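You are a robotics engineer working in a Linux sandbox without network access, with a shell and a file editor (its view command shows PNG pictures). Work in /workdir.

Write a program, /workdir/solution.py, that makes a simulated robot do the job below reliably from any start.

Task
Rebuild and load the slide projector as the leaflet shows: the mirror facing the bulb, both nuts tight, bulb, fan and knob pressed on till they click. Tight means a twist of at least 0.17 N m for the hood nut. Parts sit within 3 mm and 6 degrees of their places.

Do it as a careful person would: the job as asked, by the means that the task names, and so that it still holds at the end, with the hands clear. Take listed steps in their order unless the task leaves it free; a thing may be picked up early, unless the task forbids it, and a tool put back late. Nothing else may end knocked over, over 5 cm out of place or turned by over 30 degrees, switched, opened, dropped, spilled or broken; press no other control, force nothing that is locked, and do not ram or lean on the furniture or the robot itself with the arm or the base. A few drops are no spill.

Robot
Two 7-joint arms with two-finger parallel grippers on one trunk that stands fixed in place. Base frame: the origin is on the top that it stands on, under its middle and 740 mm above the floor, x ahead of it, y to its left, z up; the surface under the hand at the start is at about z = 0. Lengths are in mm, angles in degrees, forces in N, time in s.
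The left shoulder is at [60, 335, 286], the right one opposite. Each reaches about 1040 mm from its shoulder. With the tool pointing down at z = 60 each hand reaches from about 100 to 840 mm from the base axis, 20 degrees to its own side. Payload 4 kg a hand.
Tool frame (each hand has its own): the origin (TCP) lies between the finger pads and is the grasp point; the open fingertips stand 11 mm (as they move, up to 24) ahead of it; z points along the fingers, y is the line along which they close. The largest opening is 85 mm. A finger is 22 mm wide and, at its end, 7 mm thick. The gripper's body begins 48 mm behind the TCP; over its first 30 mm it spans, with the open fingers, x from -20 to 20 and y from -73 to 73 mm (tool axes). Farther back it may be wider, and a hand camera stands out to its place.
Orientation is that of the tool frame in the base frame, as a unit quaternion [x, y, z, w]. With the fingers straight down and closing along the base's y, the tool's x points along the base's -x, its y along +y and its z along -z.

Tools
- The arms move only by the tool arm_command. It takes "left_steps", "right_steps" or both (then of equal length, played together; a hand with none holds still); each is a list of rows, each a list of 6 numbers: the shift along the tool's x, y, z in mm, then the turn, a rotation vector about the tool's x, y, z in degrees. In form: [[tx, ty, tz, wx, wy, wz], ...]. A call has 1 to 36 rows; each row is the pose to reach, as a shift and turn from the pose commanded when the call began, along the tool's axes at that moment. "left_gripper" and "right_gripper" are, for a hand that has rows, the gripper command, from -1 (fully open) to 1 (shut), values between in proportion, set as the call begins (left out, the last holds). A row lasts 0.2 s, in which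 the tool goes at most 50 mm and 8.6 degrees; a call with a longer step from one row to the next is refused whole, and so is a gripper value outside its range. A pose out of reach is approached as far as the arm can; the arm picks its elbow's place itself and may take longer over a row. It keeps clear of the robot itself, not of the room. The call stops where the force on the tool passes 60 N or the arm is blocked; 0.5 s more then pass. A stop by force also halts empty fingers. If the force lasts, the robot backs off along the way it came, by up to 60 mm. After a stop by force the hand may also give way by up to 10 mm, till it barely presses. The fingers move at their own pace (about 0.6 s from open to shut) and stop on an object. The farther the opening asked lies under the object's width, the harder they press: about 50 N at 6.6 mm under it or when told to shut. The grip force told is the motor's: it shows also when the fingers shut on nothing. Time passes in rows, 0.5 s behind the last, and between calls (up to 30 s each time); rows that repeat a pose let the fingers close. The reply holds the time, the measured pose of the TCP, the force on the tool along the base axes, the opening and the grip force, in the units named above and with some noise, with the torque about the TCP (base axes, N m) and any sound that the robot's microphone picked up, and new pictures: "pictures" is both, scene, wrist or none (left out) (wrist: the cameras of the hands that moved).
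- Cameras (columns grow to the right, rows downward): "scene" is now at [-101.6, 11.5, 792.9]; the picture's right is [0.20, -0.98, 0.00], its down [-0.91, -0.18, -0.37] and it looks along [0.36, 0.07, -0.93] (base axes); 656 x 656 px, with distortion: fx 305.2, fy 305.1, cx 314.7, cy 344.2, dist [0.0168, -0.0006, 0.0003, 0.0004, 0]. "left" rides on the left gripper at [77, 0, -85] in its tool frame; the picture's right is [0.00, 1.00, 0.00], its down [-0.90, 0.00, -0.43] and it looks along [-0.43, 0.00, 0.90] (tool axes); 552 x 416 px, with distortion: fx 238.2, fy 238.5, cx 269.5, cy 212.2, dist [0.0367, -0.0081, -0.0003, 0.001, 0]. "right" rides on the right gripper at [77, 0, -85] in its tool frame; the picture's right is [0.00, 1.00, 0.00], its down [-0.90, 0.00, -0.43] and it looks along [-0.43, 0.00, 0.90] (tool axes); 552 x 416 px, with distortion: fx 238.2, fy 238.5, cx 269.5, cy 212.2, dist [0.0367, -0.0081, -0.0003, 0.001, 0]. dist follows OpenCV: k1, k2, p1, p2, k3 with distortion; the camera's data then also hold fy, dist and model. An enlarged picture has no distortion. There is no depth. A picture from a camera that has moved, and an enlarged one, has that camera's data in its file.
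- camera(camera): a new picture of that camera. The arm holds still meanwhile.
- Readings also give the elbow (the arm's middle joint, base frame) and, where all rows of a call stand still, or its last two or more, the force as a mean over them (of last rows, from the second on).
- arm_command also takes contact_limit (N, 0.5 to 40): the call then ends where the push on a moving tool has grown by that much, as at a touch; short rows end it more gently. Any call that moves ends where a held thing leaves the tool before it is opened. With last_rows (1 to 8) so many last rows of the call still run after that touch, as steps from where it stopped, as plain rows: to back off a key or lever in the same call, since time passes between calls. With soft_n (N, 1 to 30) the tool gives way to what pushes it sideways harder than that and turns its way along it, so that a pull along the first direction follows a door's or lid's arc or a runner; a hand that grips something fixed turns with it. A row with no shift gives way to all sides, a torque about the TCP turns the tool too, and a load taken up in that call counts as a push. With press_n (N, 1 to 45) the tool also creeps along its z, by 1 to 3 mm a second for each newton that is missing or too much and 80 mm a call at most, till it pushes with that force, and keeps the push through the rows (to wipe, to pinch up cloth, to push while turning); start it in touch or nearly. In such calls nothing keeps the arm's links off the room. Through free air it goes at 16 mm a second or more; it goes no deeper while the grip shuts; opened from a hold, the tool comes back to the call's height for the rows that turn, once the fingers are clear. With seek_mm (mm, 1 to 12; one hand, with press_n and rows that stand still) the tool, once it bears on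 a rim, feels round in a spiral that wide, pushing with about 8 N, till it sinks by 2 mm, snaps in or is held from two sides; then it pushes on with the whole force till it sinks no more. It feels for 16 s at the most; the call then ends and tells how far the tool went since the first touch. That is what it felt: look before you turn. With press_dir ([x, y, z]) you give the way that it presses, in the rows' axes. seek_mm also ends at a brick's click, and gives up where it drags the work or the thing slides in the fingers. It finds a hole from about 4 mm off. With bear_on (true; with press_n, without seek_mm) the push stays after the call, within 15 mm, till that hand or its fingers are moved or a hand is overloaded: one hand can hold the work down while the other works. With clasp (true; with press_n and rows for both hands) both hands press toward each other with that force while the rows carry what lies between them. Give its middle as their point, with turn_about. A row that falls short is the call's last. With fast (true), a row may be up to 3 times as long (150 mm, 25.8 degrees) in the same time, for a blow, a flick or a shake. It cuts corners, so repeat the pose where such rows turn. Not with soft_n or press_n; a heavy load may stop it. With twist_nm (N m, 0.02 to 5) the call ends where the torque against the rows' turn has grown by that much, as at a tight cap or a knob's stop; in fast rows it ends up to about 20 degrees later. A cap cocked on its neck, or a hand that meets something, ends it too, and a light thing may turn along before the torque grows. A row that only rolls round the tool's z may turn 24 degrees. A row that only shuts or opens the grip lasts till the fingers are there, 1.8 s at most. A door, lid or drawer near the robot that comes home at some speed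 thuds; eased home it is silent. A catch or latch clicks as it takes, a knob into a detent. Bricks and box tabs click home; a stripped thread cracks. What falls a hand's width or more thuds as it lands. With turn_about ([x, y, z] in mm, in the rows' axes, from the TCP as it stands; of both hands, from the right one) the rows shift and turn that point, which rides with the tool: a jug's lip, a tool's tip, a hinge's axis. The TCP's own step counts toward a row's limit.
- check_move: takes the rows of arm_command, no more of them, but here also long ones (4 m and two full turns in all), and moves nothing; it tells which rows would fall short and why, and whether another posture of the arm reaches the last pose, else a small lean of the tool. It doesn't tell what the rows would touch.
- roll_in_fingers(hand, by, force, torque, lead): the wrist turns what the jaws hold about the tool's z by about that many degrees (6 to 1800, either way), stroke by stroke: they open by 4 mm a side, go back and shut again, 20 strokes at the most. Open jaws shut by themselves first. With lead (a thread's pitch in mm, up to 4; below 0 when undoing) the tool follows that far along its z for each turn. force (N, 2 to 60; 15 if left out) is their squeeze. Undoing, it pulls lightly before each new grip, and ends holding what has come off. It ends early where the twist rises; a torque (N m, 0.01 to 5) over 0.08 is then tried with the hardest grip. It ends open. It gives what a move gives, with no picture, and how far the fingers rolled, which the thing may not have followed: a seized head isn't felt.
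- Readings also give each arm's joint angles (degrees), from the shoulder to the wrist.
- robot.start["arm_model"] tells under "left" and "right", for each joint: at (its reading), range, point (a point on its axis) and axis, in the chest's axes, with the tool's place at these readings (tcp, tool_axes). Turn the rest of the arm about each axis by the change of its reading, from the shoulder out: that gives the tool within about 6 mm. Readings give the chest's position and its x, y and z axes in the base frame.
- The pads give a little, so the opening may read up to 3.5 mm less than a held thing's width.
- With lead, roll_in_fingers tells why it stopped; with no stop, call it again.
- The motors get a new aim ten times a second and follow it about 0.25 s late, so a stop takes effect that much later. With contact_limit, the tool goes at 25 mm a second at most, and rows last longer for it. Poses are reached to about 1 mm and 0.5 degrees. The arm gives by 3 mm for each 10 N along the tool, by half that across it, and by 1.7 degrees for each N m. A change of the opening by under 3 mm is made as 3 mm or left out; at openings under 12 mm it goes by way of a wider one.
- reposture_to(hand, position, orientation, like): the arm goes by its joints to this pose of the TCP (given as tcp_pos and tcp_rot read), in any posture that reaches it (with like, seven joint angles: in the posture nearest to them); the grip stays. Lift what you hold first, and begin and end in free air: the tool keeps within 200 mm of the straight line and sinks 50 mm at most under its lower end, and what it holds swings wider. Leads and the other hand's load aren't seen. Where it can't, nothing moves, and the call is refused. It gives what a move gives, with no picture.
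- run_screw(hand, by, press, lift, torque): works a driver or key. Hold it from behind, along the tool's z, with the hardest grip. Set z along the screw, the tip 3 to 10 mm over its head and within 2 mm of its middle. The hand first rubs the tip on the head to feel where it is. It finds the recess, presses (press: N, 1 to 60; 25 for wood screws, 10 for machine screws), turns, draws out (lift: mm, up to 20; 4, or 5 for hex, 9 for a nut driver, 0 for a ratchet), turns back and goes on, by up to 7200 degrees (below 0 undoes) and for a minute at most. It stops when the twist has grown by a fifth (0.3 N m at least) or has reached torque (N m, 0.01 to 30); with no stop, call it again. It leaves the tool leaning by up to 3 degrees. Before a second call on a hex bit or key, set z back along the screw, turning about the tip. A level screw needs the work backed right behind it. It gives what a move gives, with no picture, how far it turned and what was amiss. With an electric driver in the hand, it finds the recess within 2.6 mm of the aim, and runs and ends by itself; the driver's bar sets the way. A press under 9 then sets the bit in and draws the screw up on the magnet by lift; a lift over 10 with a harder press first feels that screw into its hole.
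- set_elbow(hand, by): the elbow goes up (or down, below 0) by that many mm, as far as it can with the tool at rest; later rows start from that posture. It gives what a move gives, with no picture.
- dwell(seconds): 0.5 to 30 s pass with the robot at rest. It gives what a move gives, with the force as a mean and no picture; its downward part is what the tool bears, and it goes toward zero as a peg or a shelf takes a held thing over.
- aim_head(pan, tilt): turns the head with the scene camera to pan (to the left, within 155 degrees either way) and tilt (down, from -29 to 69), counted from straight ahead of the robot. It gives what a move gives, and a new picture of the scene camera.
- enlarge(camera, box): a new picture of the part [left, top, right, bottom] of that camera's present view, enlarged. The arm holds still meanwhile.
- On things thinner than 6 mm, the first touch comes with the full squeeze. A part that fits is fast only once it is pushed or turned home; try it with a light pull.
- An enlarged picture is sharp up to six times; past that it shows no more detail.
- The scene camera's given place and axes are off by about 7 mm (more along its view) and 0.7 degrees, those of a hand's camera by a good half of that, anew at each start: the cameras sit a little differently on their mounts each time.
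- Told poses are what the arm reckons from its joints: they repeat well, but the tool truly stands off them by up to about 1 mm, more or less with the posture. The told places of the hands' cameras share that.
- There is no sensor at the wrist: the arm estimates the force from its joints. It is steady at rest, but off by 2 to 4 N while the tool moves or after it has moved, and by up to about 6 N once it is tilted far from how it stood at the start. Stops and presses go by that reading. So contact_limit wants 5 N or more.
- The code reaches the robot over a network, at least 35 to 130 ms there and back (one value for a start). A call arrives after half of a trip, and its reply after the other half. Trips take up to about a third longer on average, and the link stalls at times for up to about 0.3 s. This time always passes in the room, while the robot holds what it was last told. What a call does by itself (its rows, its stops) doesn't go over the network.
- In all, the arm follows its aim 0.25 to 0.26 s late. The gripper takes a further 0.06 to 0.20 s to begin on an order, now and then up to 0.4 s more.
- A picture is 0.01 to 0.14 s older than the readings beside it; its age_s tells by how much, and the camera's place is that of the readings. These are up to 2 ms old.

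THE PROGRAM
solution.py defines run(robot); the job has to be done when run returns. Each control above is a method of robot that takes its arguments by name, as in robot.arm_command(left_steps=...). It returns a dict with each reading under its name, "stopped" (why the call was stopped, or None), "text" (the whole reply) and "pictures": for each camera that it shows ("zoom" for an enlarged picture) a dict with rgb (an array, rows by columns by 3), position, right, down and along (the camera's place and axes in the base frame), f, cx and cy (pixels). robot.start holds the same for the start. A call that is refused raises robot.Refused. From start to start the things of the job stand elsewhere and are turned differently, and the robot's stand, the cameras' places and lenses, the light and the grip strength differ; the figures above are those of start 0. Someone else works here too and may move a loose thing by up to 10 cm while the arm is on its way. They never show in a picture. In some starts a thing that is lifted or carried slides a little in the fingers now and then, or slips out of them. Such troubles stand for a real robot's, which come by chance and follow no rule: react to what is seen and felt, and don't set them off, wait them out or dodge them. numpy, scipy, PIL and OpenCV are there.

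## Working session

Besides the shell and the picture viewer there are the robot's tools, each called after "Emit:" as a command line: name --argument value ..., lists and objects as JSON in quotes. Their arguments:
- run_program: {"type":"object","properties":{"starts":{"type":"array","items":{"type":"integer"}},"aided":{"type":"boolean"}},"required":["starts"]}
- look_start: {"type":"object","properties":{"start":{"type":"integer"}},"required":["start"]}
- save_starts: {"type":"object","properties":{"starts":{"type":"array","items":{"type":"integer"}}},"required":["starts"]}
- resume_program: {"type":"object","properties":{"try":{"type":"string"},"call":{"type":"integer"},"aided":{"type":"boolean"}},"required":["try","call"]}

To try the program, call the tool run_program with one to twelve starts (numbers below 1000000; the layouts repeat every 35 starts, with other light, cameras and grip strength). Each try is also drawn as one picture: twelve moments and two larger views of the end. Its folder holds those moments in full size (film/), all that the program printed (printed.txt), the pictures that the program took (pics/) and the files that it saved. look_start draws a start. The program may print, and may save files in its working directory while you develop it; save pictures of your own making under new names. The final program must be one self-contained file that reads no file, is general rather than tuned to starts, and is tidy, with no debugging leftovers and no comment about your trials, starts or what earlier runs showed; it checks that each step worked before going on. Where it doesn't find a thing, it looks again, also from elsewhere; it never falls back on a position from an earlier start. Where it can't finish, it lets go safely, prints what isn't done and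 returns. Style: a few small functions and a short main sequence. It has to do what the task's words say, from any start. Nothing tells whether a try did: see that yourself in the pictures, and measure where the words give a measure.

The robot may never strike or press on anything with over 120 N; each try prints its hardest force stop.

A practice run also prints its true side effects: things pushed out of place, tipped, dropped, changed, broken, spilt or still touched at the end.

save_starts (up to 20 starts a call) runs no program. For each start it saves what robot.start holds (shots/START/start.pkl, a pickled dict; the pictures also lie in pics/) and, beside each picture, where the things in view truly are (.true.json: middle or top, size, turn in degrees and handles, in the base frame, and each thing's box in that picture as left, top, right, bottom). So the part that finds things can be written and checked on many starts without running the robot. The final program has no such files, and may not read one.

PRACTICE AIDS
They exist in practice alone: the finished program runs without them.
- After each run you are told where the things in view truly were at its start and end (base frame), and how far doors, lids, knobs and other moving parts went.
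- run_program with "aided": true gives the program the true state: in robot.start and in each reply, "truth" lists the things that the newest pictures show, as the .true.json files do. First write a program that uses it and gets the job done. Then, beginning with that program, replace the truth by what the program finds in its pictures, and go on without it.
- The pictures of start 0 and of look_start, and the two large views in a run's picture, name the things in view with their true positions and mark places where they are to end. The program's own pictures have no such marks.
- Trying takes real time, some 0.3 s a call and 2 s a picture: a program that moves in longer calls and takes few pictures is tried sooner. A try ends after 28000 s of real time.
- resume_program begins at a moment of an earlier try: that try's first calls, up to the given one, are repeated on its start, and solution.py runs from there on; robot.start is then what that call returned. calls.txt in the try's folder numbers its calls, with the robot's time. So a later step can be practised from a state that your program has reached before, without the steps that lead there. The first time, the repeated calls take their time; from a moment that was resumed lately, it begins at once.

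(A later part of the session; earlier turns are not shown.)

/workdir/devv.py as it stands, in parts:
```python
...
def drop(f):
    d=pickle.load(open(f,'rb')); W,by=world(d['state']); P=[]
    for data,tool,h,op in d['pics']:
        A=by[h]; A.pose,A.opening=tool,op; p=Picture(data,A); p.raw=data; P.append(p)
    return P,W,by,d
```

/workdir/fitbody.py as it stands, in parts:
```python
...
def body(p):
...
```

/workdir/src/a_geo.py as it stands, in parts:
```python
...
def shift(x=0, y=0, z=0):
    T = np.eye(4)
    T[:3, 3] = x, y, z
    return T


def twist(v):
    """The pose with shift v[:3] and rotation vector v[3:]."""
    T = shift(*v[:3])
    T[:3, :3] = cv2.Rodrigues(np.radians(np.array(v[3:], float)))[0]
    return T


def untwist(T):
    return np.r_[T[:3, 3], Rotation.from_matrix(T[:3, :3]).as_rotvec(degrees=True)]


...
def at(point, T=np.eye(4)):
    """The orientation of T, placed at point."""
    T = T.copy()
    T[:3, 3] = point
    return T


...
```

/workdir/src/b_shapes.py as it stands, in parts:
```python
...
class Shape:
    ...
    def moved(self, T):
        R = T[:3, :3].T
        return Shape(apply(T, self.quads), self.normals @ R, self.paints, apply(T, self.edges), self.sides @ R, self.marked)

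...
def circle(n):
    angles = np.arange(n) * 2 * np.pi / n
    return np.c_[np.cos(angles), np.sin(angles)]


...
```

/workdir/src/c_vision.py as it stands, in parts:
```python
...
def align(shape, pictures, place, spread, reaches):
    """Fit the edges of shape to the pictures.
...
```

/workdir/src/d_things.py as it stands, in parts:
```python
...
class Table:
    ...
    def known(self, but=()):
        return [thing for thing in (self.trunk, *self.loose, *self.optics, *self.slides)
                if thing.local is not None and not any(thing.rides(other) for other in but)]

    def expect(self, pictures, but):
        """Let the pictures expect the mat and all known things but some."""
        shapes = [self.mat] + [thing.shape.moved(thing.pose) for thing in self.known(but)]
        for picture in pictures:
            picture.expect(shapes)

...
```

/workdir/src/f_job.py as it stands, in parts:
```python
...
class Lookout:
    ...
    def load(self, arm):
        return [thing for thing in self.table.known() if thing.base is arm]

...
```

View /workdir/tmp/m.jpg

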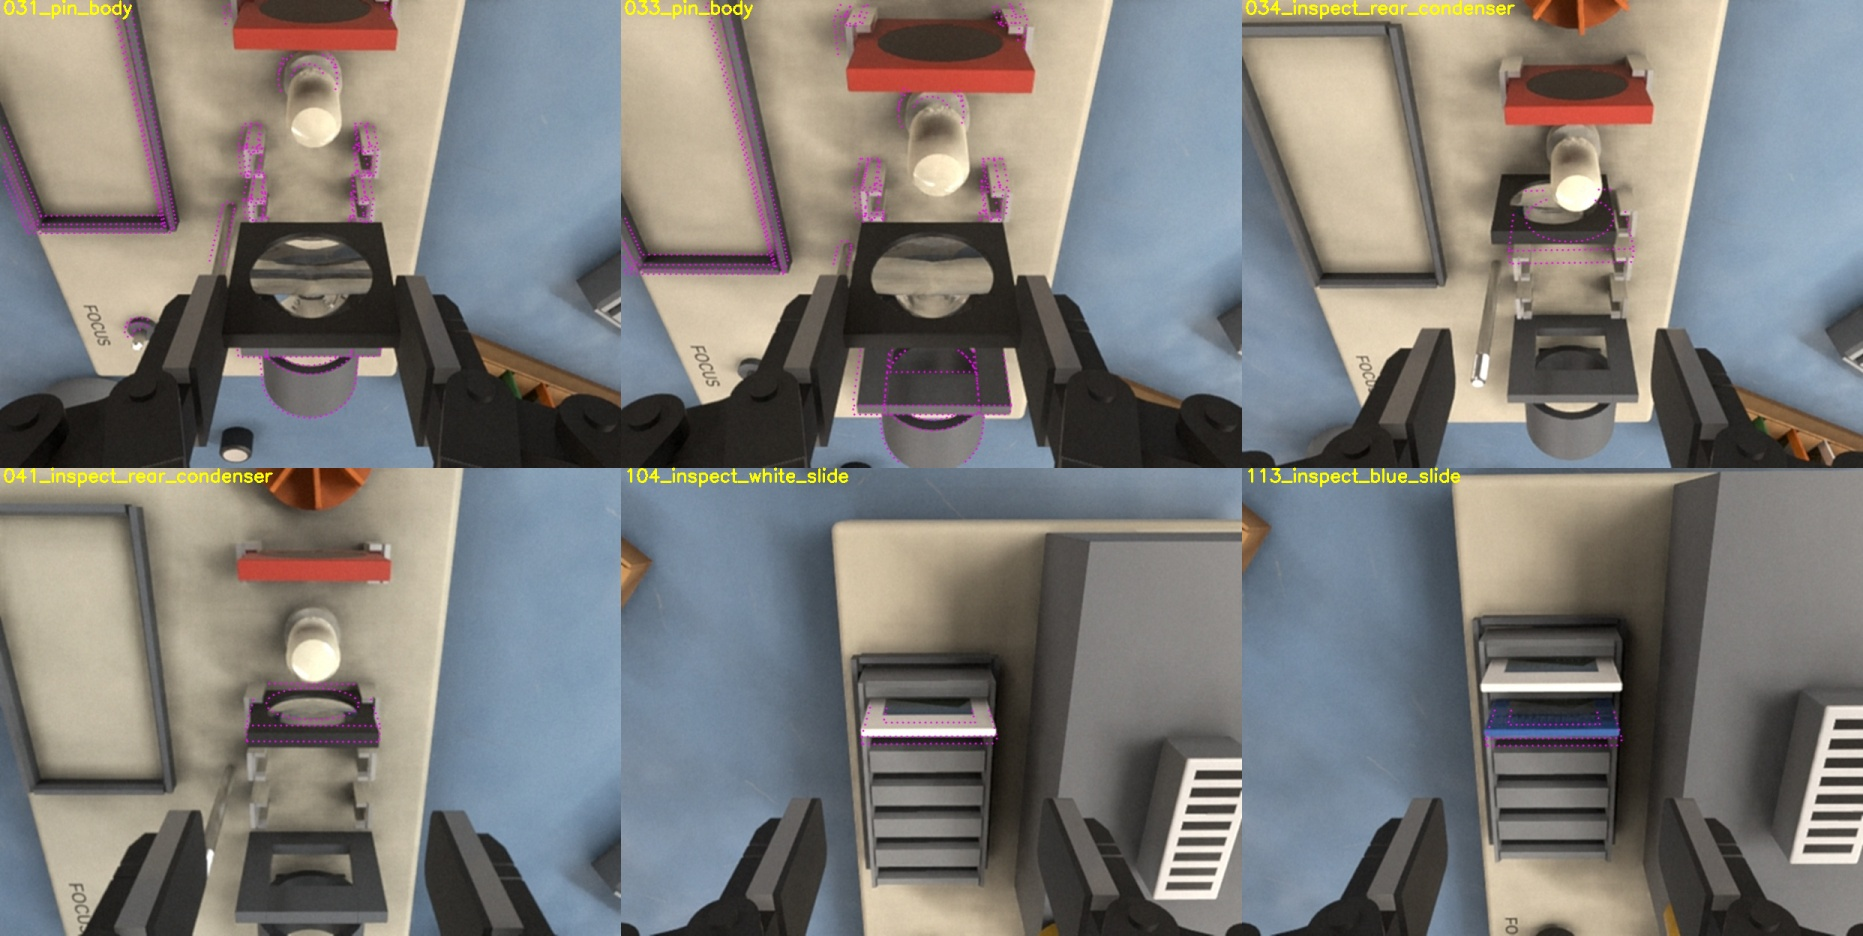

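```bash
cd /workdir; for s in 35 36 37 38; do echo == $s; grep -E '^(pin|calibrate|there)' runs/022_start$s/log.txt | awk '{printf "%s | ", $0}' | sed 's/  */ /g' | cut -c1-2600; echo; done; python3 - <<'E'
import pickle,glob
for s in (35,36,37,38):
    f=sorted(glob.glob(f'/workdir/runs/022_start{s}/dbg/*review*.pkl'))[0]
    d=pickle.load(open(f,'rb'))
    for t in d['truth']:
        if 'mirror' in t['name'] or 'body' in t['name'] or t['name']=='slide projector': print(s,{k:v for k,v in t.items() if k!='box'})
E
```

```text
== 35
calibrate right 6 0.74 [-1.65 -0.87 9. 0.03 0.15 -0.04] [ 275.7 71. -0. -0. 0. -138.6] | calibrate left 6 0.73 [ 0.27 0.07 -2.78 0.08 -0.06 0.27] [ 277.1 70.6 -1.6 -0. 0. -139.1] | there body 0.93 | pin body 0.74 [ 0.34 -1.02 -0.17 0.18] [5] | there body 0.86 | pin body 0.77 [-1.12 -0.4 -0.86 -0.2 ] [7] | there body 0.85 | pin body 0.73 [ 0.4 -0.3 -0.96 0.03] [10] | there body 0.83 | pin body 0.68 [-0.08 -0.54 -0.81 -0. ] [12] | there body 0.84 | pin body 0.68 [0.74 0.62 0.37 0.37] [25] | there body 0.81 | pin body 0.73 [-0.45 -0.09 0.34 0.02] [27] | there body 0.88 | pin body 0.38 [-1.87 -0.33 -0.34 0.04] [31] | there body 0.88 | pin body 0.40 [-0.82 -0.09 0.15 0.23] [33] | there body 0.58 | pin body 0.45 [ 0.77 0.76 0.09 -0.25] [38] | there body 0.87 | pin body 0.43 [ 0.61 -0.05 -0.03 -0.03] [40] | there body 0.83 | pin body 0.76 [ 1.27 0.95 -1.4 -0.4 ] [45] | there body 0.84 | pin body 0.73 [-0.05 -0.23 -1.53 -0.01] [47] | there body 0.83 | pin body 0.73 [ 0.16 -0.13 -1.6 -0.02] [51] | there body 0.80 | pin body 0.67 [ 0.11 0.18 -1.51 0.01] [53] | there body 0.87 | pin body 0.84 [ 0.29 1.23 -0.12 0.03] [58] | there body 0.86 | pin body 0.66 [ 0.32 0.11 -0.05 0. ] [60] | there body 0.69 | pin body 0.59 [-2.36 -0. -0.34 -0.04] [64] | there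 body 0.64 | pin body 0.50 [-0.4 -0.03 -0.13 0.03] [66] | there body 0.81 | pin body 0.78 [ 2.18 -0.73 -0.12 -0. ] [77] | there body 0.78 | pin body 0.80 [-0.14 -1.02 -0.52 0.23] [79] | there body 0.89 | pin body 0.57 [ 0.86 1.53 -0.8 -0.06] [82] | there body 0.86 | pin body 0.82 [-0.33 -1.2 -1.19 -0.02] [84] | there body 0.76 | pin body 0.42 [ 0. 0.11 -0.01 -0.01] [87] | there body 0.90 | pin body 0.50 [-0.13 0.52 -0. 0.08] [89] | there body 0.65 | pin body 0.61 [-1.01 0.08 -0.02 -0.03] [93] | there body 0.78 | pin body 0.55 [0.13 0.11 0.01 0.05] [95] | there body 0.78 | pin body 0.55 [ 0.9 0.83 0.02 -0.15] [99] | there magazine 0.92 | pin magazine 0.21 [ 0.1 -0.02 0.01 -0.04] [100] | there body 0.74 | pin body 0.52 [ 0.44 -0.54 0.04 -0.1 ] [102] | there magazine 0.88 | pin magazine 0.34 [ 0.12 -0.6 0.09 -0.15] [103] | there body 0.76 | pin body 0.42 [ 0.5 0.21 0.03 -0.1 ] [108] | there magazine 0.93 | pin magazine 0.68 [-1.48 -0.66 -0.08 0.04] [109] | there body 0.82 | pin body 0.44 [-0.26 -0.22 -0. -0.04] [111] | there magazine 0.94 | pin magazine 0.35 [ 0.57 -0.43 0.11 -0.1 ] [112] | there body 0.83 | pin body 0.42 [ 0.21 0.78 -0.03 -0.03] [117] | there magazine 0.91 | pin magazine 0.65 [-1.48 -0.8 0. 0.05] [118] | there body 0.79 | pin body 0.39 [ 0.02 -0.67 0.01 0.01] [120] | there magazine 0.90 | pin magazine 0.

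== 36
calibrate right 6 0.73 [-0.41 -1.05 1.23 -0.22 -0.12 0.47] [204.5 37.9 -0.5 -0. 0. -89.1] | calibrate left 6 0.72 [ 1.59 1.47 -1.29 -0.35 0.35 0.1 ] [203.2 37.4 0.6 -0. 0. -88.3] | there body 0.83 | pin body 0.71 [-0.01 0.75 0.5 -0.03] [7] | there body 0.88 | pin body 0.78 [ 0.01 -0.16 0.93 0.03] [9] | there body 0.82 | pin body 0.61 [ 0.01 0.87 -0.3 -0.4 ] [16] | there body 0.78 | pin body 0.62 [-0.18 0.09 -0.38 -0.12] [18] | there optics rack 0.91 | pin optics rack 0 [0. 0. 0. 0.] [28] | there optics rack 0.97 | pin optics rack 0 [0. 0. 0. 0.] [30] | there body 0.87 | pin body 0.75 [-1.02 -1.1 0.24 -0.31] [33] | there body 0.85 | pin body 0.74 [ 0.28 0.18 0.59 -0.01] [35] | there body 0.83 | pin body 0.74 [ 1.35 -0.19 1.14 0.82] [39] | there body 0.81 | pin body 0.74 [0.01 0.17 1.11 0.03] [41] | there body 0.83 | pin body 0.76 [ 0.1 -0.53 1.07 0. ] [45] | there body 0.82 | pin body 0.75 [-0.07 0.2 1.01 0.03] [47] | there body 0.82 | pin body 0.71 [-1.43 1.75 0.14 -0.76] [51] | there body 0.84 | pin body 0.76 [-0.17 0.26 0.58 -0.09] [53] | there body 0.78 | pin body 0.66 [-0.37 -0.67 0.08 0.22] [58] | there body 0.55 | pin body 0.51 [ 1.3 -0.37 -0.07 0.2 ] [60] | there body 0.55 | pin body 0.53 [ 0.19 0.28 -0.04 0.07] [62] | there body 0.51 | pin body 0.46 [-0.16 -0.23 0.04 0.08] [64] | there body 0.82 | pin body 0.78 [-0.25 -0.38 0.05 -0.03] [69] | there body 0.93 | pin body 0.74 [-0.38 -0.37 0.09 0.01] [71] | there body 0.91 | pin body 0.68 [-0.2 0.11 0.01 0.02] [73] | there body 0.92 | pin body 0.70 [ 0.11 -0.11 0.01 0.01] [75] | there body 0 | there body 0.88 | pin body 0.85 [ 0.51 0.18 0.04 -0.03] [84] | there body 0.83 | pin body 0.67 [-0.33 -0.26 0.17 0.03] [86] | there body 0.78 | pin body 0.52 [0.07 0.13 0.12 0.02] [88] | there body 0.82 | pin body 0.55 [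 0.06 -0.31 0.03 -0.02] [90] | there body 0.88 | pin body 0.84 [-0.21 -0.72 0.17 -0.05] [95] | there body 0.89 | pin body 0.73 [ 0.2 -0.04 0.4 0.09] [97] | there body 0.90 | pin body 0.71 [-0.04 0.01 0.25 0.04] [99] | there body 0.92 | pin body 0.72 [-0.08 0.21 0.43 -0.02] [101] | there body 0.91 | pin body 0.72 [-0.24 -0.51 0.05 -0.01] [106] | there body 0.92 | pin body 0.71 [-0.39 -0.28 0.08 0.06] [108] | there body 0.91 | pin body 0.67 [0.02 0.05 0.01 0.02] [110] | there body 0.90 | pin body 0.72 [ 0.25 -0.11 0. 0.03] [112] | there body 0.89 | pin body 0.81 [ 0.3 0. 0.04 -0.03] [117] | there body 0.91 | pin body 0.74 [-0.09 0. 0.17 -0.02] [119] | there body 0.87 | pin body 0.71 [ 0.04 -0.13 0.08 0.01] [121] | there body 0.92 | pin body 0.78 [0.24 0.18 0.06 0.01] [123] | there body 0.75 | pin

== 37
calibrate right 6 0.78 [-0.11 0.01 3.94 -0.36 -0.39 -0.25] [347.5 -25.9 -0.6 0. -0. -94.6] | calibrate left 6 0.68 [-0.76 0.95 2.87 -0.74 0.31 -0.42] [347.7 -25.3 -0.8 0. -0. -94.4] | there body 0.86 | pin body 0.78 [ 0.35 0.11 -0.01 -0.17] [5] | there body 0.85 | pin body 0.74 [ 0.18 -0.1 -0.13 0.03] [7] | there body 0.82 | pin body 0.76 [ 0.69 -0.05 -0.28 0.03] [14] | there body 0.78 | pin body 0.70 [ 0.05 0.05 -0.33 -0.03] [16] | there body 0.83 | pin body 0.77 [-0.79 0.09 0.02 -0.01] [29] | there body 0.81 | pin body 0.76 [-0.14 -0.02 -0. 0.03] [31] | there body 0.84 | pin body 0.69 [ 0.74 -0.49 -0.08 0.07] [39] | there body 0.89 | pin body 0.72 [ 0.11 0.09 0.16 -0.11] [41] | there body 0.92 | pin body 0.79 [-0.19 -0.39 -0.53 0.09] [53] | there body 0.91 | pin body 0.88 [ 0.06 0.38 -0.11 -0.04] [55] | there body 0.87 | pin body 0.75 [-0.84 -0.19 -0.02 0.2 ] [61] | there body 0.81 | pin body 0.68 [ 0.11 0.32 -0.27 -0.1 ] [63] | there body 0.79 | pin body 0.71 [ 0.12 0.14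 -0.03 -0. ] [68] | there body 0.84 | pin body 0.62 [-0.02 0.31 -0.04 -0.01] [70] | there body 0.63 | pin body 0.71 [-0.18 0.14 -0.05 -0.06] [74] | there body 0.64 | pin body 0.67 [-0.12 -0.14 0.03 -0.08] [76] | there body 0.92 | pin body 0.85 [ 0.49 -0.5 -0.51 -0.05] [79] | there body 0.91 | pin body 0.83 [-0.32 -0.01 -0.21 -0.02] [81] | there body 0.88 | pin body 0.75 [-0.29 -0.18 -0.38 0.11] [84] | there body 0.93 | pin body 0.56 [-0.03 0.15 -0.31 0.01] [86] | there body 0.87 | pin body 0.84 [ 0.36 -0.11 -0.06 -0.06] [89] | there body 0.92 | pin body 0.86 [-0.01 -0. -0.4 0.02] [91] | there body 0.75 | pin body 0.70 [-0.42 0.68 -0.11 -0.03] [95] | there body 0.63 | pin body 0.63 [ 0.25 -0.01 -0. 0.03] [97] | there body 0.86 | pin body 0.44 [ 0.15 -0.02 -0.01 0.01] [101] | there magazine 0.82 | pin magazine 0.61 [ 0.37 -0.36 0.12 -0.28] [102] | there body 0.80 | pin body 0.79 [-0.04 0.07 -0. -0.03] [104] | there magazine 0.86 | pin magazine 0.59 [ 0.37 -0.36 0.14 -0.23] [105] | there body 0.75 | pin body 0.78 [-0. 0.01 -0.01 0.05] [109] | there magazine 0.75 | pin magazine 0.62 [-0.62 0.19 0.07 -0.01] [110] | there body 0.75 | pin body 0.71 [ 0. -0.26 0.09 0.03] [112] | there magazine 0.73 | pin magazine 0.58 [-0.05 0.2 0.04 -0.08] [113] | there body 0.83 | pin body 0.66 [-1.08 -0.3 0.03 -0.09] [117] | there magazine 0.90 | pin magazine 0.52 [ 1.64 0.61 0.02 -0.04] [118] | there body 0.72 | pin body 0.55 [ 1.25 0.15 -0.04 0.05] [120] | there magazine 0.84 | pin magazine 0.66 [ 0.63 -0.67 0.04 -0.08] [121] | there body 0.76 | pin body 0.60 [-0.47 0.35 -0.02 -0.03] [125] | there magazin

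== 38
calibrate right 6 0.73 [ 3.75 0.27 3.36 -0.31 -0.43 0.08] [229.4 100.1 -1.2 0. 0. 83.7] | calibrate left 6 0.72 [ 2.37 -1.89 -2.06 -0.05 -0.01 -0.38] [229.9 99.7 -0. 0. 0. 83.6] | there body 0.82 | pin body 0.72 [ 0.21 0.16 -0.48 0.05] [5] | there body 0.88 | pin body 0.82 [ 0.26 -0.03 -0.71 0.01] [7] | there body 0.76 | pin body 0.68 [-0.01 0.06 -0.64 -0.09] [14] | there body 0.73 | pin body 0.65 [-0.26 0.12 -0.62 -0. ] [16] | there body 0.87 | pin body 0.75 [-0.03 0.32 -0.98 0.21] [29] | there body 0.84 | pin body 0.74 [-0.03 -0.2 -1.09 -0.07] [31] | there body 0.87 | pin body 0.72 [ 0.17 -0.38 0.05 -0.13] [35] | there body 0.85 | pin body 0.66 [0.21 0.03 0.23 0. ] [37] | there body 0.83 | pin body 0.72 [-0.42 -0.12 0.28 0.06] [41] | there body 0.82 | pin body 0.71 [ 0.02 -0.22 0.65 0.01] [43] | there body 0.84 | pin body 0.71 [-0.07 0.3 0.27 -0.01] [47] | there body 0.83 | pin body 0.72 [-0.14 -0.02 0.14 0.02] [49] | there body 0.89 | pin body 0.85 [ 0.34 0.08 -0.03 -0. ] [54] | there body 0.93 | pin body 0.74 [ 0.38 0.15 -0.07 0.01] [56] | there body 0.88 | pin body 0.43 [-0.1 -0.1 0.01 0.03] [60] | there body 0.93 | pin body 0.49 [ 0.23 -0.11 -0.03 -0. ] [62] | there body 0.87 | pin body 0.84 [-0.61 -0.06 -0.91 0.05] [65] | there body 0.87 | pin body 0.84 [ 0.3 -0.08 -1.01 0. ] [67] | there body 0.86 | pin body 0.84 [-0.23 -0.31 -0.57 0.06] [70] | there body 0.86 | pin body 0.79 [-0.02 -0.45 -0.67 0.08] [72] | there body 0.81 | pin body 0.20 [-0.09 0.2 0.01 0. ] [75] | there body 0.81 | pin body 0.36 [ 0.22 -0.21 -0.02 -0.04] [77] | there body 0.73 | pin body 0.58 [-0.18 0.65 -0.1 -0.08] [81] | there body 0.72 | pin body 0.65 [-0.03 0.28 -0.09 0.01] [83] | there body 0.83 | pin body 0.62 [ 0.06 0.02 0.11 -0.06] [87] | there magazine 0.81 | pin magazine 0.74 [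 0.11 -0.3 0.07 0.08] [88] | there body 0.74 | pin body 0.69 [-0.14 -0.12 0.15 -0.06] [90] | there magazine 0.70 | pin magazine 0.66 [ 0.13 -0.27 0.03 0.05] [91] | there body 0.81 | pin body 0.79 [0.01 0.11 0.13 0.02] [95] | there magazine 0.87 | pin magazine 0.63 [-0.21 -0.4 -0. -0.01] [96] | there body 0.84 | pin body 0.74 [ 0.1 0.07 0.17 -0.02] [98] | there magazine 0.90 | pin magazine 0.63 [-0.67 -0.55 0.18 -0.04] [99] | there body 0.84 | pin body 0.77 [ 0.02 -0.15 0.19 -0.01] [103] | there magazine 0.84 | pin magazine 0.65 [-0.68 -0.38 0.03 0.06] [104] | there body 0.82 | pin body 0.74 [-0.14 0.11 0.23 0.05] [106] | there magazine 0.85 | pin magazine 0.70 [-0.65 -0.39 0.06 -0.07] [107] | there body 0.87 | pin body 0.92 [-0.09 -0.09 0.24 -0.06] [111] | there magazine 0.87 | pin magazine 0.66

35 {'name': 'projector body', 'centre': [277.0, 72.0, 58.0], 'size': [300.0, 190.0, 115.0], 'yaw': -139.0, 'tilt': 0, 'foot_top_z': [0.0, 115.0]}
35 {'name': 'red-framed mirror', 'centre': [361.0, 93.0, 63.0], 'size': [6.0, 46.0, 46.0], 'yaw': -139.0, 'tilt': 90, 'foot_top_z': [40.0, 86.0]}
36 {'name': 'projector body', 'centre': [204.0, 38.0, 58.0], 'size': [300.0, 190.0, 115.0], 'yaw': -89.0, 'tilt': 0, 'foot_top_z': [0.0, 115.0]}
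36 {'name': 'red-framed mirror', 'centre': [242.0, 116.0, 63.0], 'size': [6.0, 46.0, 46.0], 'yaw': -89.0, 'tilt': 180, 'foot_top_z': [40.0, 86.0]}
37 {'name': 'projector body', 'centre': [348.0, -25.0, 58.0], 'size': [300.0, 190.0, 115.0], 'yaw': -95.0, 'tilt': 0, 'foot_top_z': [0.0, 115.0]}
37 {'name': 'red-framed mirror', 'centre': [394.0, 47.0, 63.0], 'size': [6.0, 46.0, 46.0], 'yaw': -95.0, 'tilt': 90, 'foot_top_z': [40.0, 86.0]}
38 {'name': 'projector body', 'centre': [230.0, 99.0, 58.0], 'size': [300.0, 190.0, 115.0], 'yaw': 84.0, 'tilt': 0, 'foot_top_z': [0.0, 115.0]}
38 {'name': 'red-framed mirror', 'centre': [182.0, 28.0, 63.0], 'size': [6.0, 46.0, 46.0], 'yaw': -96.0, 'tilt': 180, 'foot_top_z': [40.0, 86.0]}
```

```bash
cd /workdir; cat > t26.py <<'E'
import sys; from devv import *
def pin2(W,thing,picture,starts):
    pose, spread, reaches = at([*thing.pose[:2, 3], 0], thing.pose), [1.5, 1.5, 1, .4], (2, 1.5, 1, .8)
    picture.expect([other.shape.moved(other.pose) for other in W.known() if other is not thing])
    out=[]
    for s in starts:
        x, _, share = align(thing.edges, [picture], lambda x, picture: picture.view @ pose @ shift(*s) @ twist([*x[:3], 0, 0, x[3]]), spread, reaches)
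        out.append((share,x+[*s,0]))
    return out
s=sys.argv[1]
fs=sorted(glob.glob(f'runs/022_start{s}/dbg/*.pkl'))
for a,b in zip(fs,fs[1:]):
    if 'pin_body' not in b: continue
    if len(sys.argv)>2 and str(int(b.split('/')[-1][:3])) not in sys.argv[2:]: continue
    P,W,by,d=drop(b); after=W.body.pose.copy()
    P,W,by,d=drop(a)
    t=time.time()
    starts=[(0,0,0)]+[(x,y,0) for x,y in 2*circle(6)]
    out=pin2(W,W.body,P[0],starts)
    bb=max(out,key=lambda o:o[0])
    old=untwist(inv(at([*W.body.pose[:2, 3], 0], W.body.pose))@after)
    print(b.split('/')[-1][:3],'old',old[[0,1,2,5]],'best %.2f'%bb[0],bb[1],np.array([o[0] for o in out]),'%.1fs'%(time.time()-t),flush=True)
E
OMP_NUM_THREADS=1 python3 t26.py 35
```

```text
005 old [ 0.34 -1.02 -0.17  0.18] best 0.77 [-0.26 -1.54 -0.57 -0.06] [0.76 0.72 0.3  0.33 0.58 0.77 0.74] 0.1s
007 old [-1.12 -0.4  -0.86 -0.2 ] best 0.77 [-1.14 -0.42 -0.88 -0.2 ] [0.77 0.77 0.77 0.77 0.77 0.42 0.42] 0.2s
010 old [ 0.4  -0.3  -0.96  0.03] best 0.73 [ 0.4  -0.3  -0.99  0.04] [0.73 0.72 0.72 0.73 0.38 0.72 0.72] 0.3s
012 old [-0.08 -0.54 -0.81 -0.  ] best 0.69 [-0.08 -0.53 -0.82 -0.  ] [0.68 0.35 0.68 0.69 0.35 0.68 0.68] 0.3s
025 old [0.74 0.62 0.37 0.37] best 0.68 [0.72 0.64 0.39 0.38] [0.68 0.68 0.68 0.45 0.43 0.27 0.34] 0.2s
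027 old [-0.45 -0.09  0.34  0.02] best 0.72 [-0.49 -0.07  0.37  0.04] [0.71 0.72 0.71 0.56 0.72 0.72 0.72] 0.2s
031 old [-1.87 -0.33 -0.34  0.04] best 0.75 [-0.38  1.22 -1.76 -0.4 ] [0.32 0.31 0.51 0.75 0.43 0.41 0.27] 0.2s
033 old [-0.82 -0.09  0.15  0.23] best 0.72 [ 1.71  1.57 -1.76 -0.45] [0.4  0.29 0.72 0.72 0.42 0.42 0.4 ] 0.2s
038 old [ 0.77  0.76  0.09 -0.25] best 0.71 [ 3.44  0.74  0.08 -0.26] [0.45 0.71 0.45 0.4  0.44 0.28 0.3 ] 0.2s
040 old [ 0.61 -0.05 -0.03 -0.03] best 0.71 [2.66 0.06 0.2  0.02] [0.44 0.71 0.38 0.24 0.39 0.36 0.36] 0.2s
045 old [ 1.27  0.95 -1.4  -0.4 ] best 0.75 [ 1.3   0.84 -1.6  -0.42] [0.75 0.75 0.75 0.44 0.26 0.26 0.41] 0.2s
047 old [-0.05 -0.23 -1.53 -0.01] best 0.74 [-0.04 -0.31 -1.68 -0.03] [0.74 0.74 0.73 0.74 0.74 0.73 0.74] 0.2s
051 old [ 0.16 -0.13 -1.6  -0.02] best 0.75 [ 0.18 -0.26 -1.81 -0.04] [0.74 0.75 0.73 0.74 0.4  0.39 0.44] 0.2s
053 old [ 0.11  0.18 -1.51  0.01] best 0.67 [ 0.13  0.11 -1.63  0.01] [0.67 0.67 0.67 0.67 0.34 0.67 0.67] 0.2s
058 old [ 0.29  1.23 -0.12  0.03] best 0.84 [ 0.9   1.22 -0.06 -0.05] [0.83 0.84 0.83 0.81 0.79 0.56 0.61] 0.1s
060 old [ 0.32  0.11 -0.05  0.  ] best 0.69 [ 0.66  0.22  0.24 -0.08] [0.66 0.69 0.68 0.67 0.64 0.44 0.45] 0.1s
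064 old [-2.36 -0.   -0.34 -0.04] best 0.60 [-2.59  0.22 -0.16  0.01] [0.44 0.43 0.44 0.6  0.6  0.51 0.31] 0.1s
066 old [-0.4  -0.03 -0.13  0.03] best 0.57 [-0.37  0.49  0.16 -0.21] [0.53 0.41 0.57 0.57 0.57 0.46 0.49] 0.1s
077 old [ 2.18 -0.73 -0.12 -0.  ] best 0.76 [ 2.21 -0.78 -0.14 -0.01] [0.35 0.76 0.49 0.19 0.21 0.29 0.75] 0.1s
079 old [-0.14 -1.02 -0.52  0.23] best 0.81 [-0.16 -0.98 -0.67  0.2 ] [0.78 0.8  0.8  0.81 0.8  0.79 0.78] 0.1s
082 old [ 0.86  1.53 -0.8  -0.06] best 0.64 [ 0.8   0.87 -1.44 -0.17] [0.64 0.62 0.61 0.28 0.3  0.21 0.29] 0.1s
084 old [-0.33 -1.2  -1.19 -0.02] best 0.83 [-0.33 -1.23 -1.24 -0.02] [0.81 0.4  0.82 0.81 0.82 0.83 0.82] 0.1s
087 old [ 0.    0.11 -0.01 -0.01] best 0.45 [2.   0.18 0.06 0.02] [0.45 0.45 0.21 0.19 0.43 0.1  0.08] 0.1s
089 old [-0.13  0.52 -0.    0.08] best 0.50 [-0.09  0.52  0.    0.07] [0.5  0.5  0.47 0.5  0.5  0.13 0.28] 0.1s
093 old [-1.01  0.08 -0.02 -0.03] best 0.68 [-1.15 -2.3   0.14  0.07] [0.61 0.31 0.23 0.58 0.61 0.68 0.3 ] 0.1s
095 old [0.13 0.11 0.01 0.05] best 0.60 [ 0.11 -2.37  0.22  0.05] [0.54 0.22 0.52 0.29 0.31 0.36 0.6 ] 0.1s
099 old [ 0.9   0.83  0.02 -0.15] best 0.63 [ 0.93 -1.64  0.05 -0.2 ] [0.56 0.53 0.54 0.54 0.53 0.62 0.63] 0.1s
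102 old [ 0.44 -0.54  0.04 -0.1 ] best 0.54 [ 0.47 -2.44  0.02 -0.12] [0.52 0.54 0.4  0.39 0.51 0.54 0.54] 0.1s
108 old [ 0.5   0.21  0.03 -0.1 ] best 0.62 [-2.   -2.19 -0.04 -0.13] [0.4  0.48 0.43 0.41 0.49 0.62 0.51] 0.1s
111 old [-0.26 -0.22 -0.   -0.04] best 0.51 [-2.84 -0.23 -0.08 -0.03] [0.44 0.41 0.42 0.44 0.51 0.48 0.4 ] 0.1s
117 old [ 0.21  0.78 -0.03 -0.03] best 0.61 [-2.25 -1.73 -0.06 -0.05] [0.41 0.49 0.49 0.37 0.47 0.61 0.6 ] 0.1s
120 old [ 0.02 -0.67  0.01  0.01] best 0.52 [ 1.29 -2.6   0.09 -0.01] [0.38 0.5  0.3  0.24 0.51 0.41 0.52] 0.1s
126 old [-0.03  0.28  0.04  0.04] best 0.79 [ 0.01 -2.11 -0.13  0.04] [0.64 0.47 0.64 0.64 0.55 0.78 0.79] 0.1s
129 old [ 0.19 -0.24 -0.01  0.06] best 0.73 [ 0.22 -2.19  0.    0.05] [0.71 0.49 0.7  0.7  0.59 0.41 0.73] 0.1s
134 old [-2.3   0.83 -0.    0.07] best 0.74 [-2.38 -1.7  -0.62  0.01] [0.29 0.27 0.21 0.57 0.57 0.74 0.29] 0.1s
137 old [-0.04 -0.39 -0.05  0.08] best 0.66 [-0.17 -2.49 -0.9  -0.01] [0.52 0.24 0.46 0.53 0.31 0.66 0.66] 0.1s
142 old [-0.   -1.74 -0.5  -0.06] best 0.69 [-0.08 -1.79 -0.88 -0.07] [0.51 0.24 0.49 0.51 0.25 0.69 0.69] 0.1s
145 old [-0.01 -0.41 -0.72 -0.08] best 0.70 [-0.14 -0.35 -1.17 -0.1 ] [0.7  0.29 0.48 0.69 0.38 0.56 0.57] 0.1s
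```

```bash
cd /workdir; ./dm 022_start36 3 0.75 27 28 30 19 21 23; ./lg 022_start36 'plan mirror' | head -60
```

```text
plan mirror 46.69 10.99 left 100 ('', array([390., 160., 3., -47., 81., 47.])) 
refit mirror 0.94 [ 0.64 -0.44 0.42] [-0.01 0.01 1.37] [19]
held mirror 0.23 [ 0.05 0.17 -0.43 -0.16 0.18 0.16] [20]
trouble mirror it does not show in the fingers [] 
locate mirror 1.29 19.39 [246.8 290.2 28.9 0.6 -0.6 84.7] [21]
match mirror 1.29 [246.8 290.2 28.9 0.6 -0.6 84.7] 
marks mirror [0.11 0.59 0.11 0.6 0.11 0.6 0.11 0.6 ] 
plan mirror 46.74 8.79 left 92 ('', array([390., 160., 3., 91., 52., -91.])) 
refit mirror 0.99 [ 0.69 -0.32 0.46] [ 0. -0. 0.44] [22]
held mirror 1.22 [-0.79 0.08 -0.2 -0.07 0.81 -0.07] [23]
truth err(tool) [ 0.19 -0.5 0.61] tilt 89 mine 89.06 
held mirror 1.25 [-0.99 0.12 0.83 0.23 1.15 -0.21] [24]
truth err(tool) [ 0.45 -0.03 -0.52] tilt 88 mine 89.03 
gap mirror 0.18 [-0.18 0.88 -0.33] False 
locate mirror 1.56 4.37 [ 390.1 159.8 2.9 -110.2 29.8 110.2] [25]
match mirror 1.56 [ 390.1 159.8 2.9 -110.2 29.8 110.2] 
marks mirror [0.75 0.14 0.75 0.14 0.75 0.14 0.75 0.14] 
plan mirror 24.79 11.42 left 98 ('optics rack', array([247., 290., 29., 0., 0., -95.])) 
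refit mirror 1.49 [ 0.11 -0.44 -0.01] [-0. 0. -0.07] [26]
held mirror 1.07 [ 0.71 0.21 0.49 0.14 0.59 -0.31] [27]
truth err(tool) [ 0.29 -0.54 0.15] tilt 180 mine 0.96 
there optics rack 0.91 
pin optics rack 0 [0. 0. 0. 0.] [28]
held mirror 0.89 [ 0.58 0.06 -0.1 -0.02 -1.17 -0.02] [29]
truth err(tool) [ 0.92 -0.7 0.15] tilt 180 mine 0.96 
there optics rack 0.97 
pin optics rack 0 [0. 0. 0. 0.] [30]
gap mirror 3.87 [1.05 0. 3.87] False 
plan mirror 1.36 1.24 right 0 0 
refit optics rack 1.02 [1.04 1.68 0.19] [ 0.02 -0.01 -0.46] [31]
held mirror 1.04 [-0.1 -0.29 3.88 -0.11 -0.84 0.2 ] [32]
truth err(tool) [-0.33 -0.78 0.08] tilt 179 mine 0.86 
there body 0.87 
pin body 0.75 [-1.02 -1.1 0.24 -0.31] [33]
held mirror 1.06 [-0.46 -0.18 0.49 -0.14 0.23 -0.03] [34]
truth err(tool) [ 0.47 -0.37 -0.31] tilt 179 mine 0.27 
there body 0.85 
pin body 0.74 [ 0.28 0.18 0.59 -0.01] [35]
gap mirror -1.30 [-0.06 0.01 -1.3 ] False 
inspect mirror 1.23 [ 0.01 0.46 -0.35] [36]
truth err(tool) [ 0.08 -0.61 0.6 ] tilt 180 mine 0.01 
==== checkpoint mirror call 252 cpu 150.31 
plan rear condenser 3.68 1.53 left 16 0 
refit optics rack 1.27 [-0.78 -1.52 0.81] [0.02 0.03 0.78] [37]
held rear condenser 1.09 [ 0.32 0.1 0.45 0.01 -0.5 0.11] [38]
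truth err(tool) [ 21.16 -195.98 90.02] tilt 0 mine 0.65 
there body 0.83 
pin body 0.74 [ 1.35 -0.19 1.14 0.82] [39]
held rear condenser 1.11 [ 0.02 0.05 0.08 -0. -0.13 0.01] [40]
truth err(tool) [ 21.17 -194.92 67.31] tilt 0 mine 0.50 
there body 0.81 
pin body 0.74 [0.01 0.17 1.11 0.03] [41]
gap rear condenser -0.86 [ 0.41 0.12 -0.86] False 
inspect rear condenser 0.95 [ 0.45 -0.33 -0.29] [42]
truth err(tool) [1.06 0.18 0.92] tilt 0 mine 0.01 
==== checkpoint rear_condenser call 270 cpu 152.66 
plan heat filter 3.82 1.65 left 16 0 
refit optics rack 1.23 [-0.56 -0.32 -0.26] [-0.04 0.03 0.11] [43]
held heat filter 0.99 [ 0.12 0.39 0.12 0.84 -0.66 -0.15] [44]
truth err(tool) [ 0.67 -0.29 0.42] tilt 1 mine 0.99 
```

View /workdir/tmp/m.jpg

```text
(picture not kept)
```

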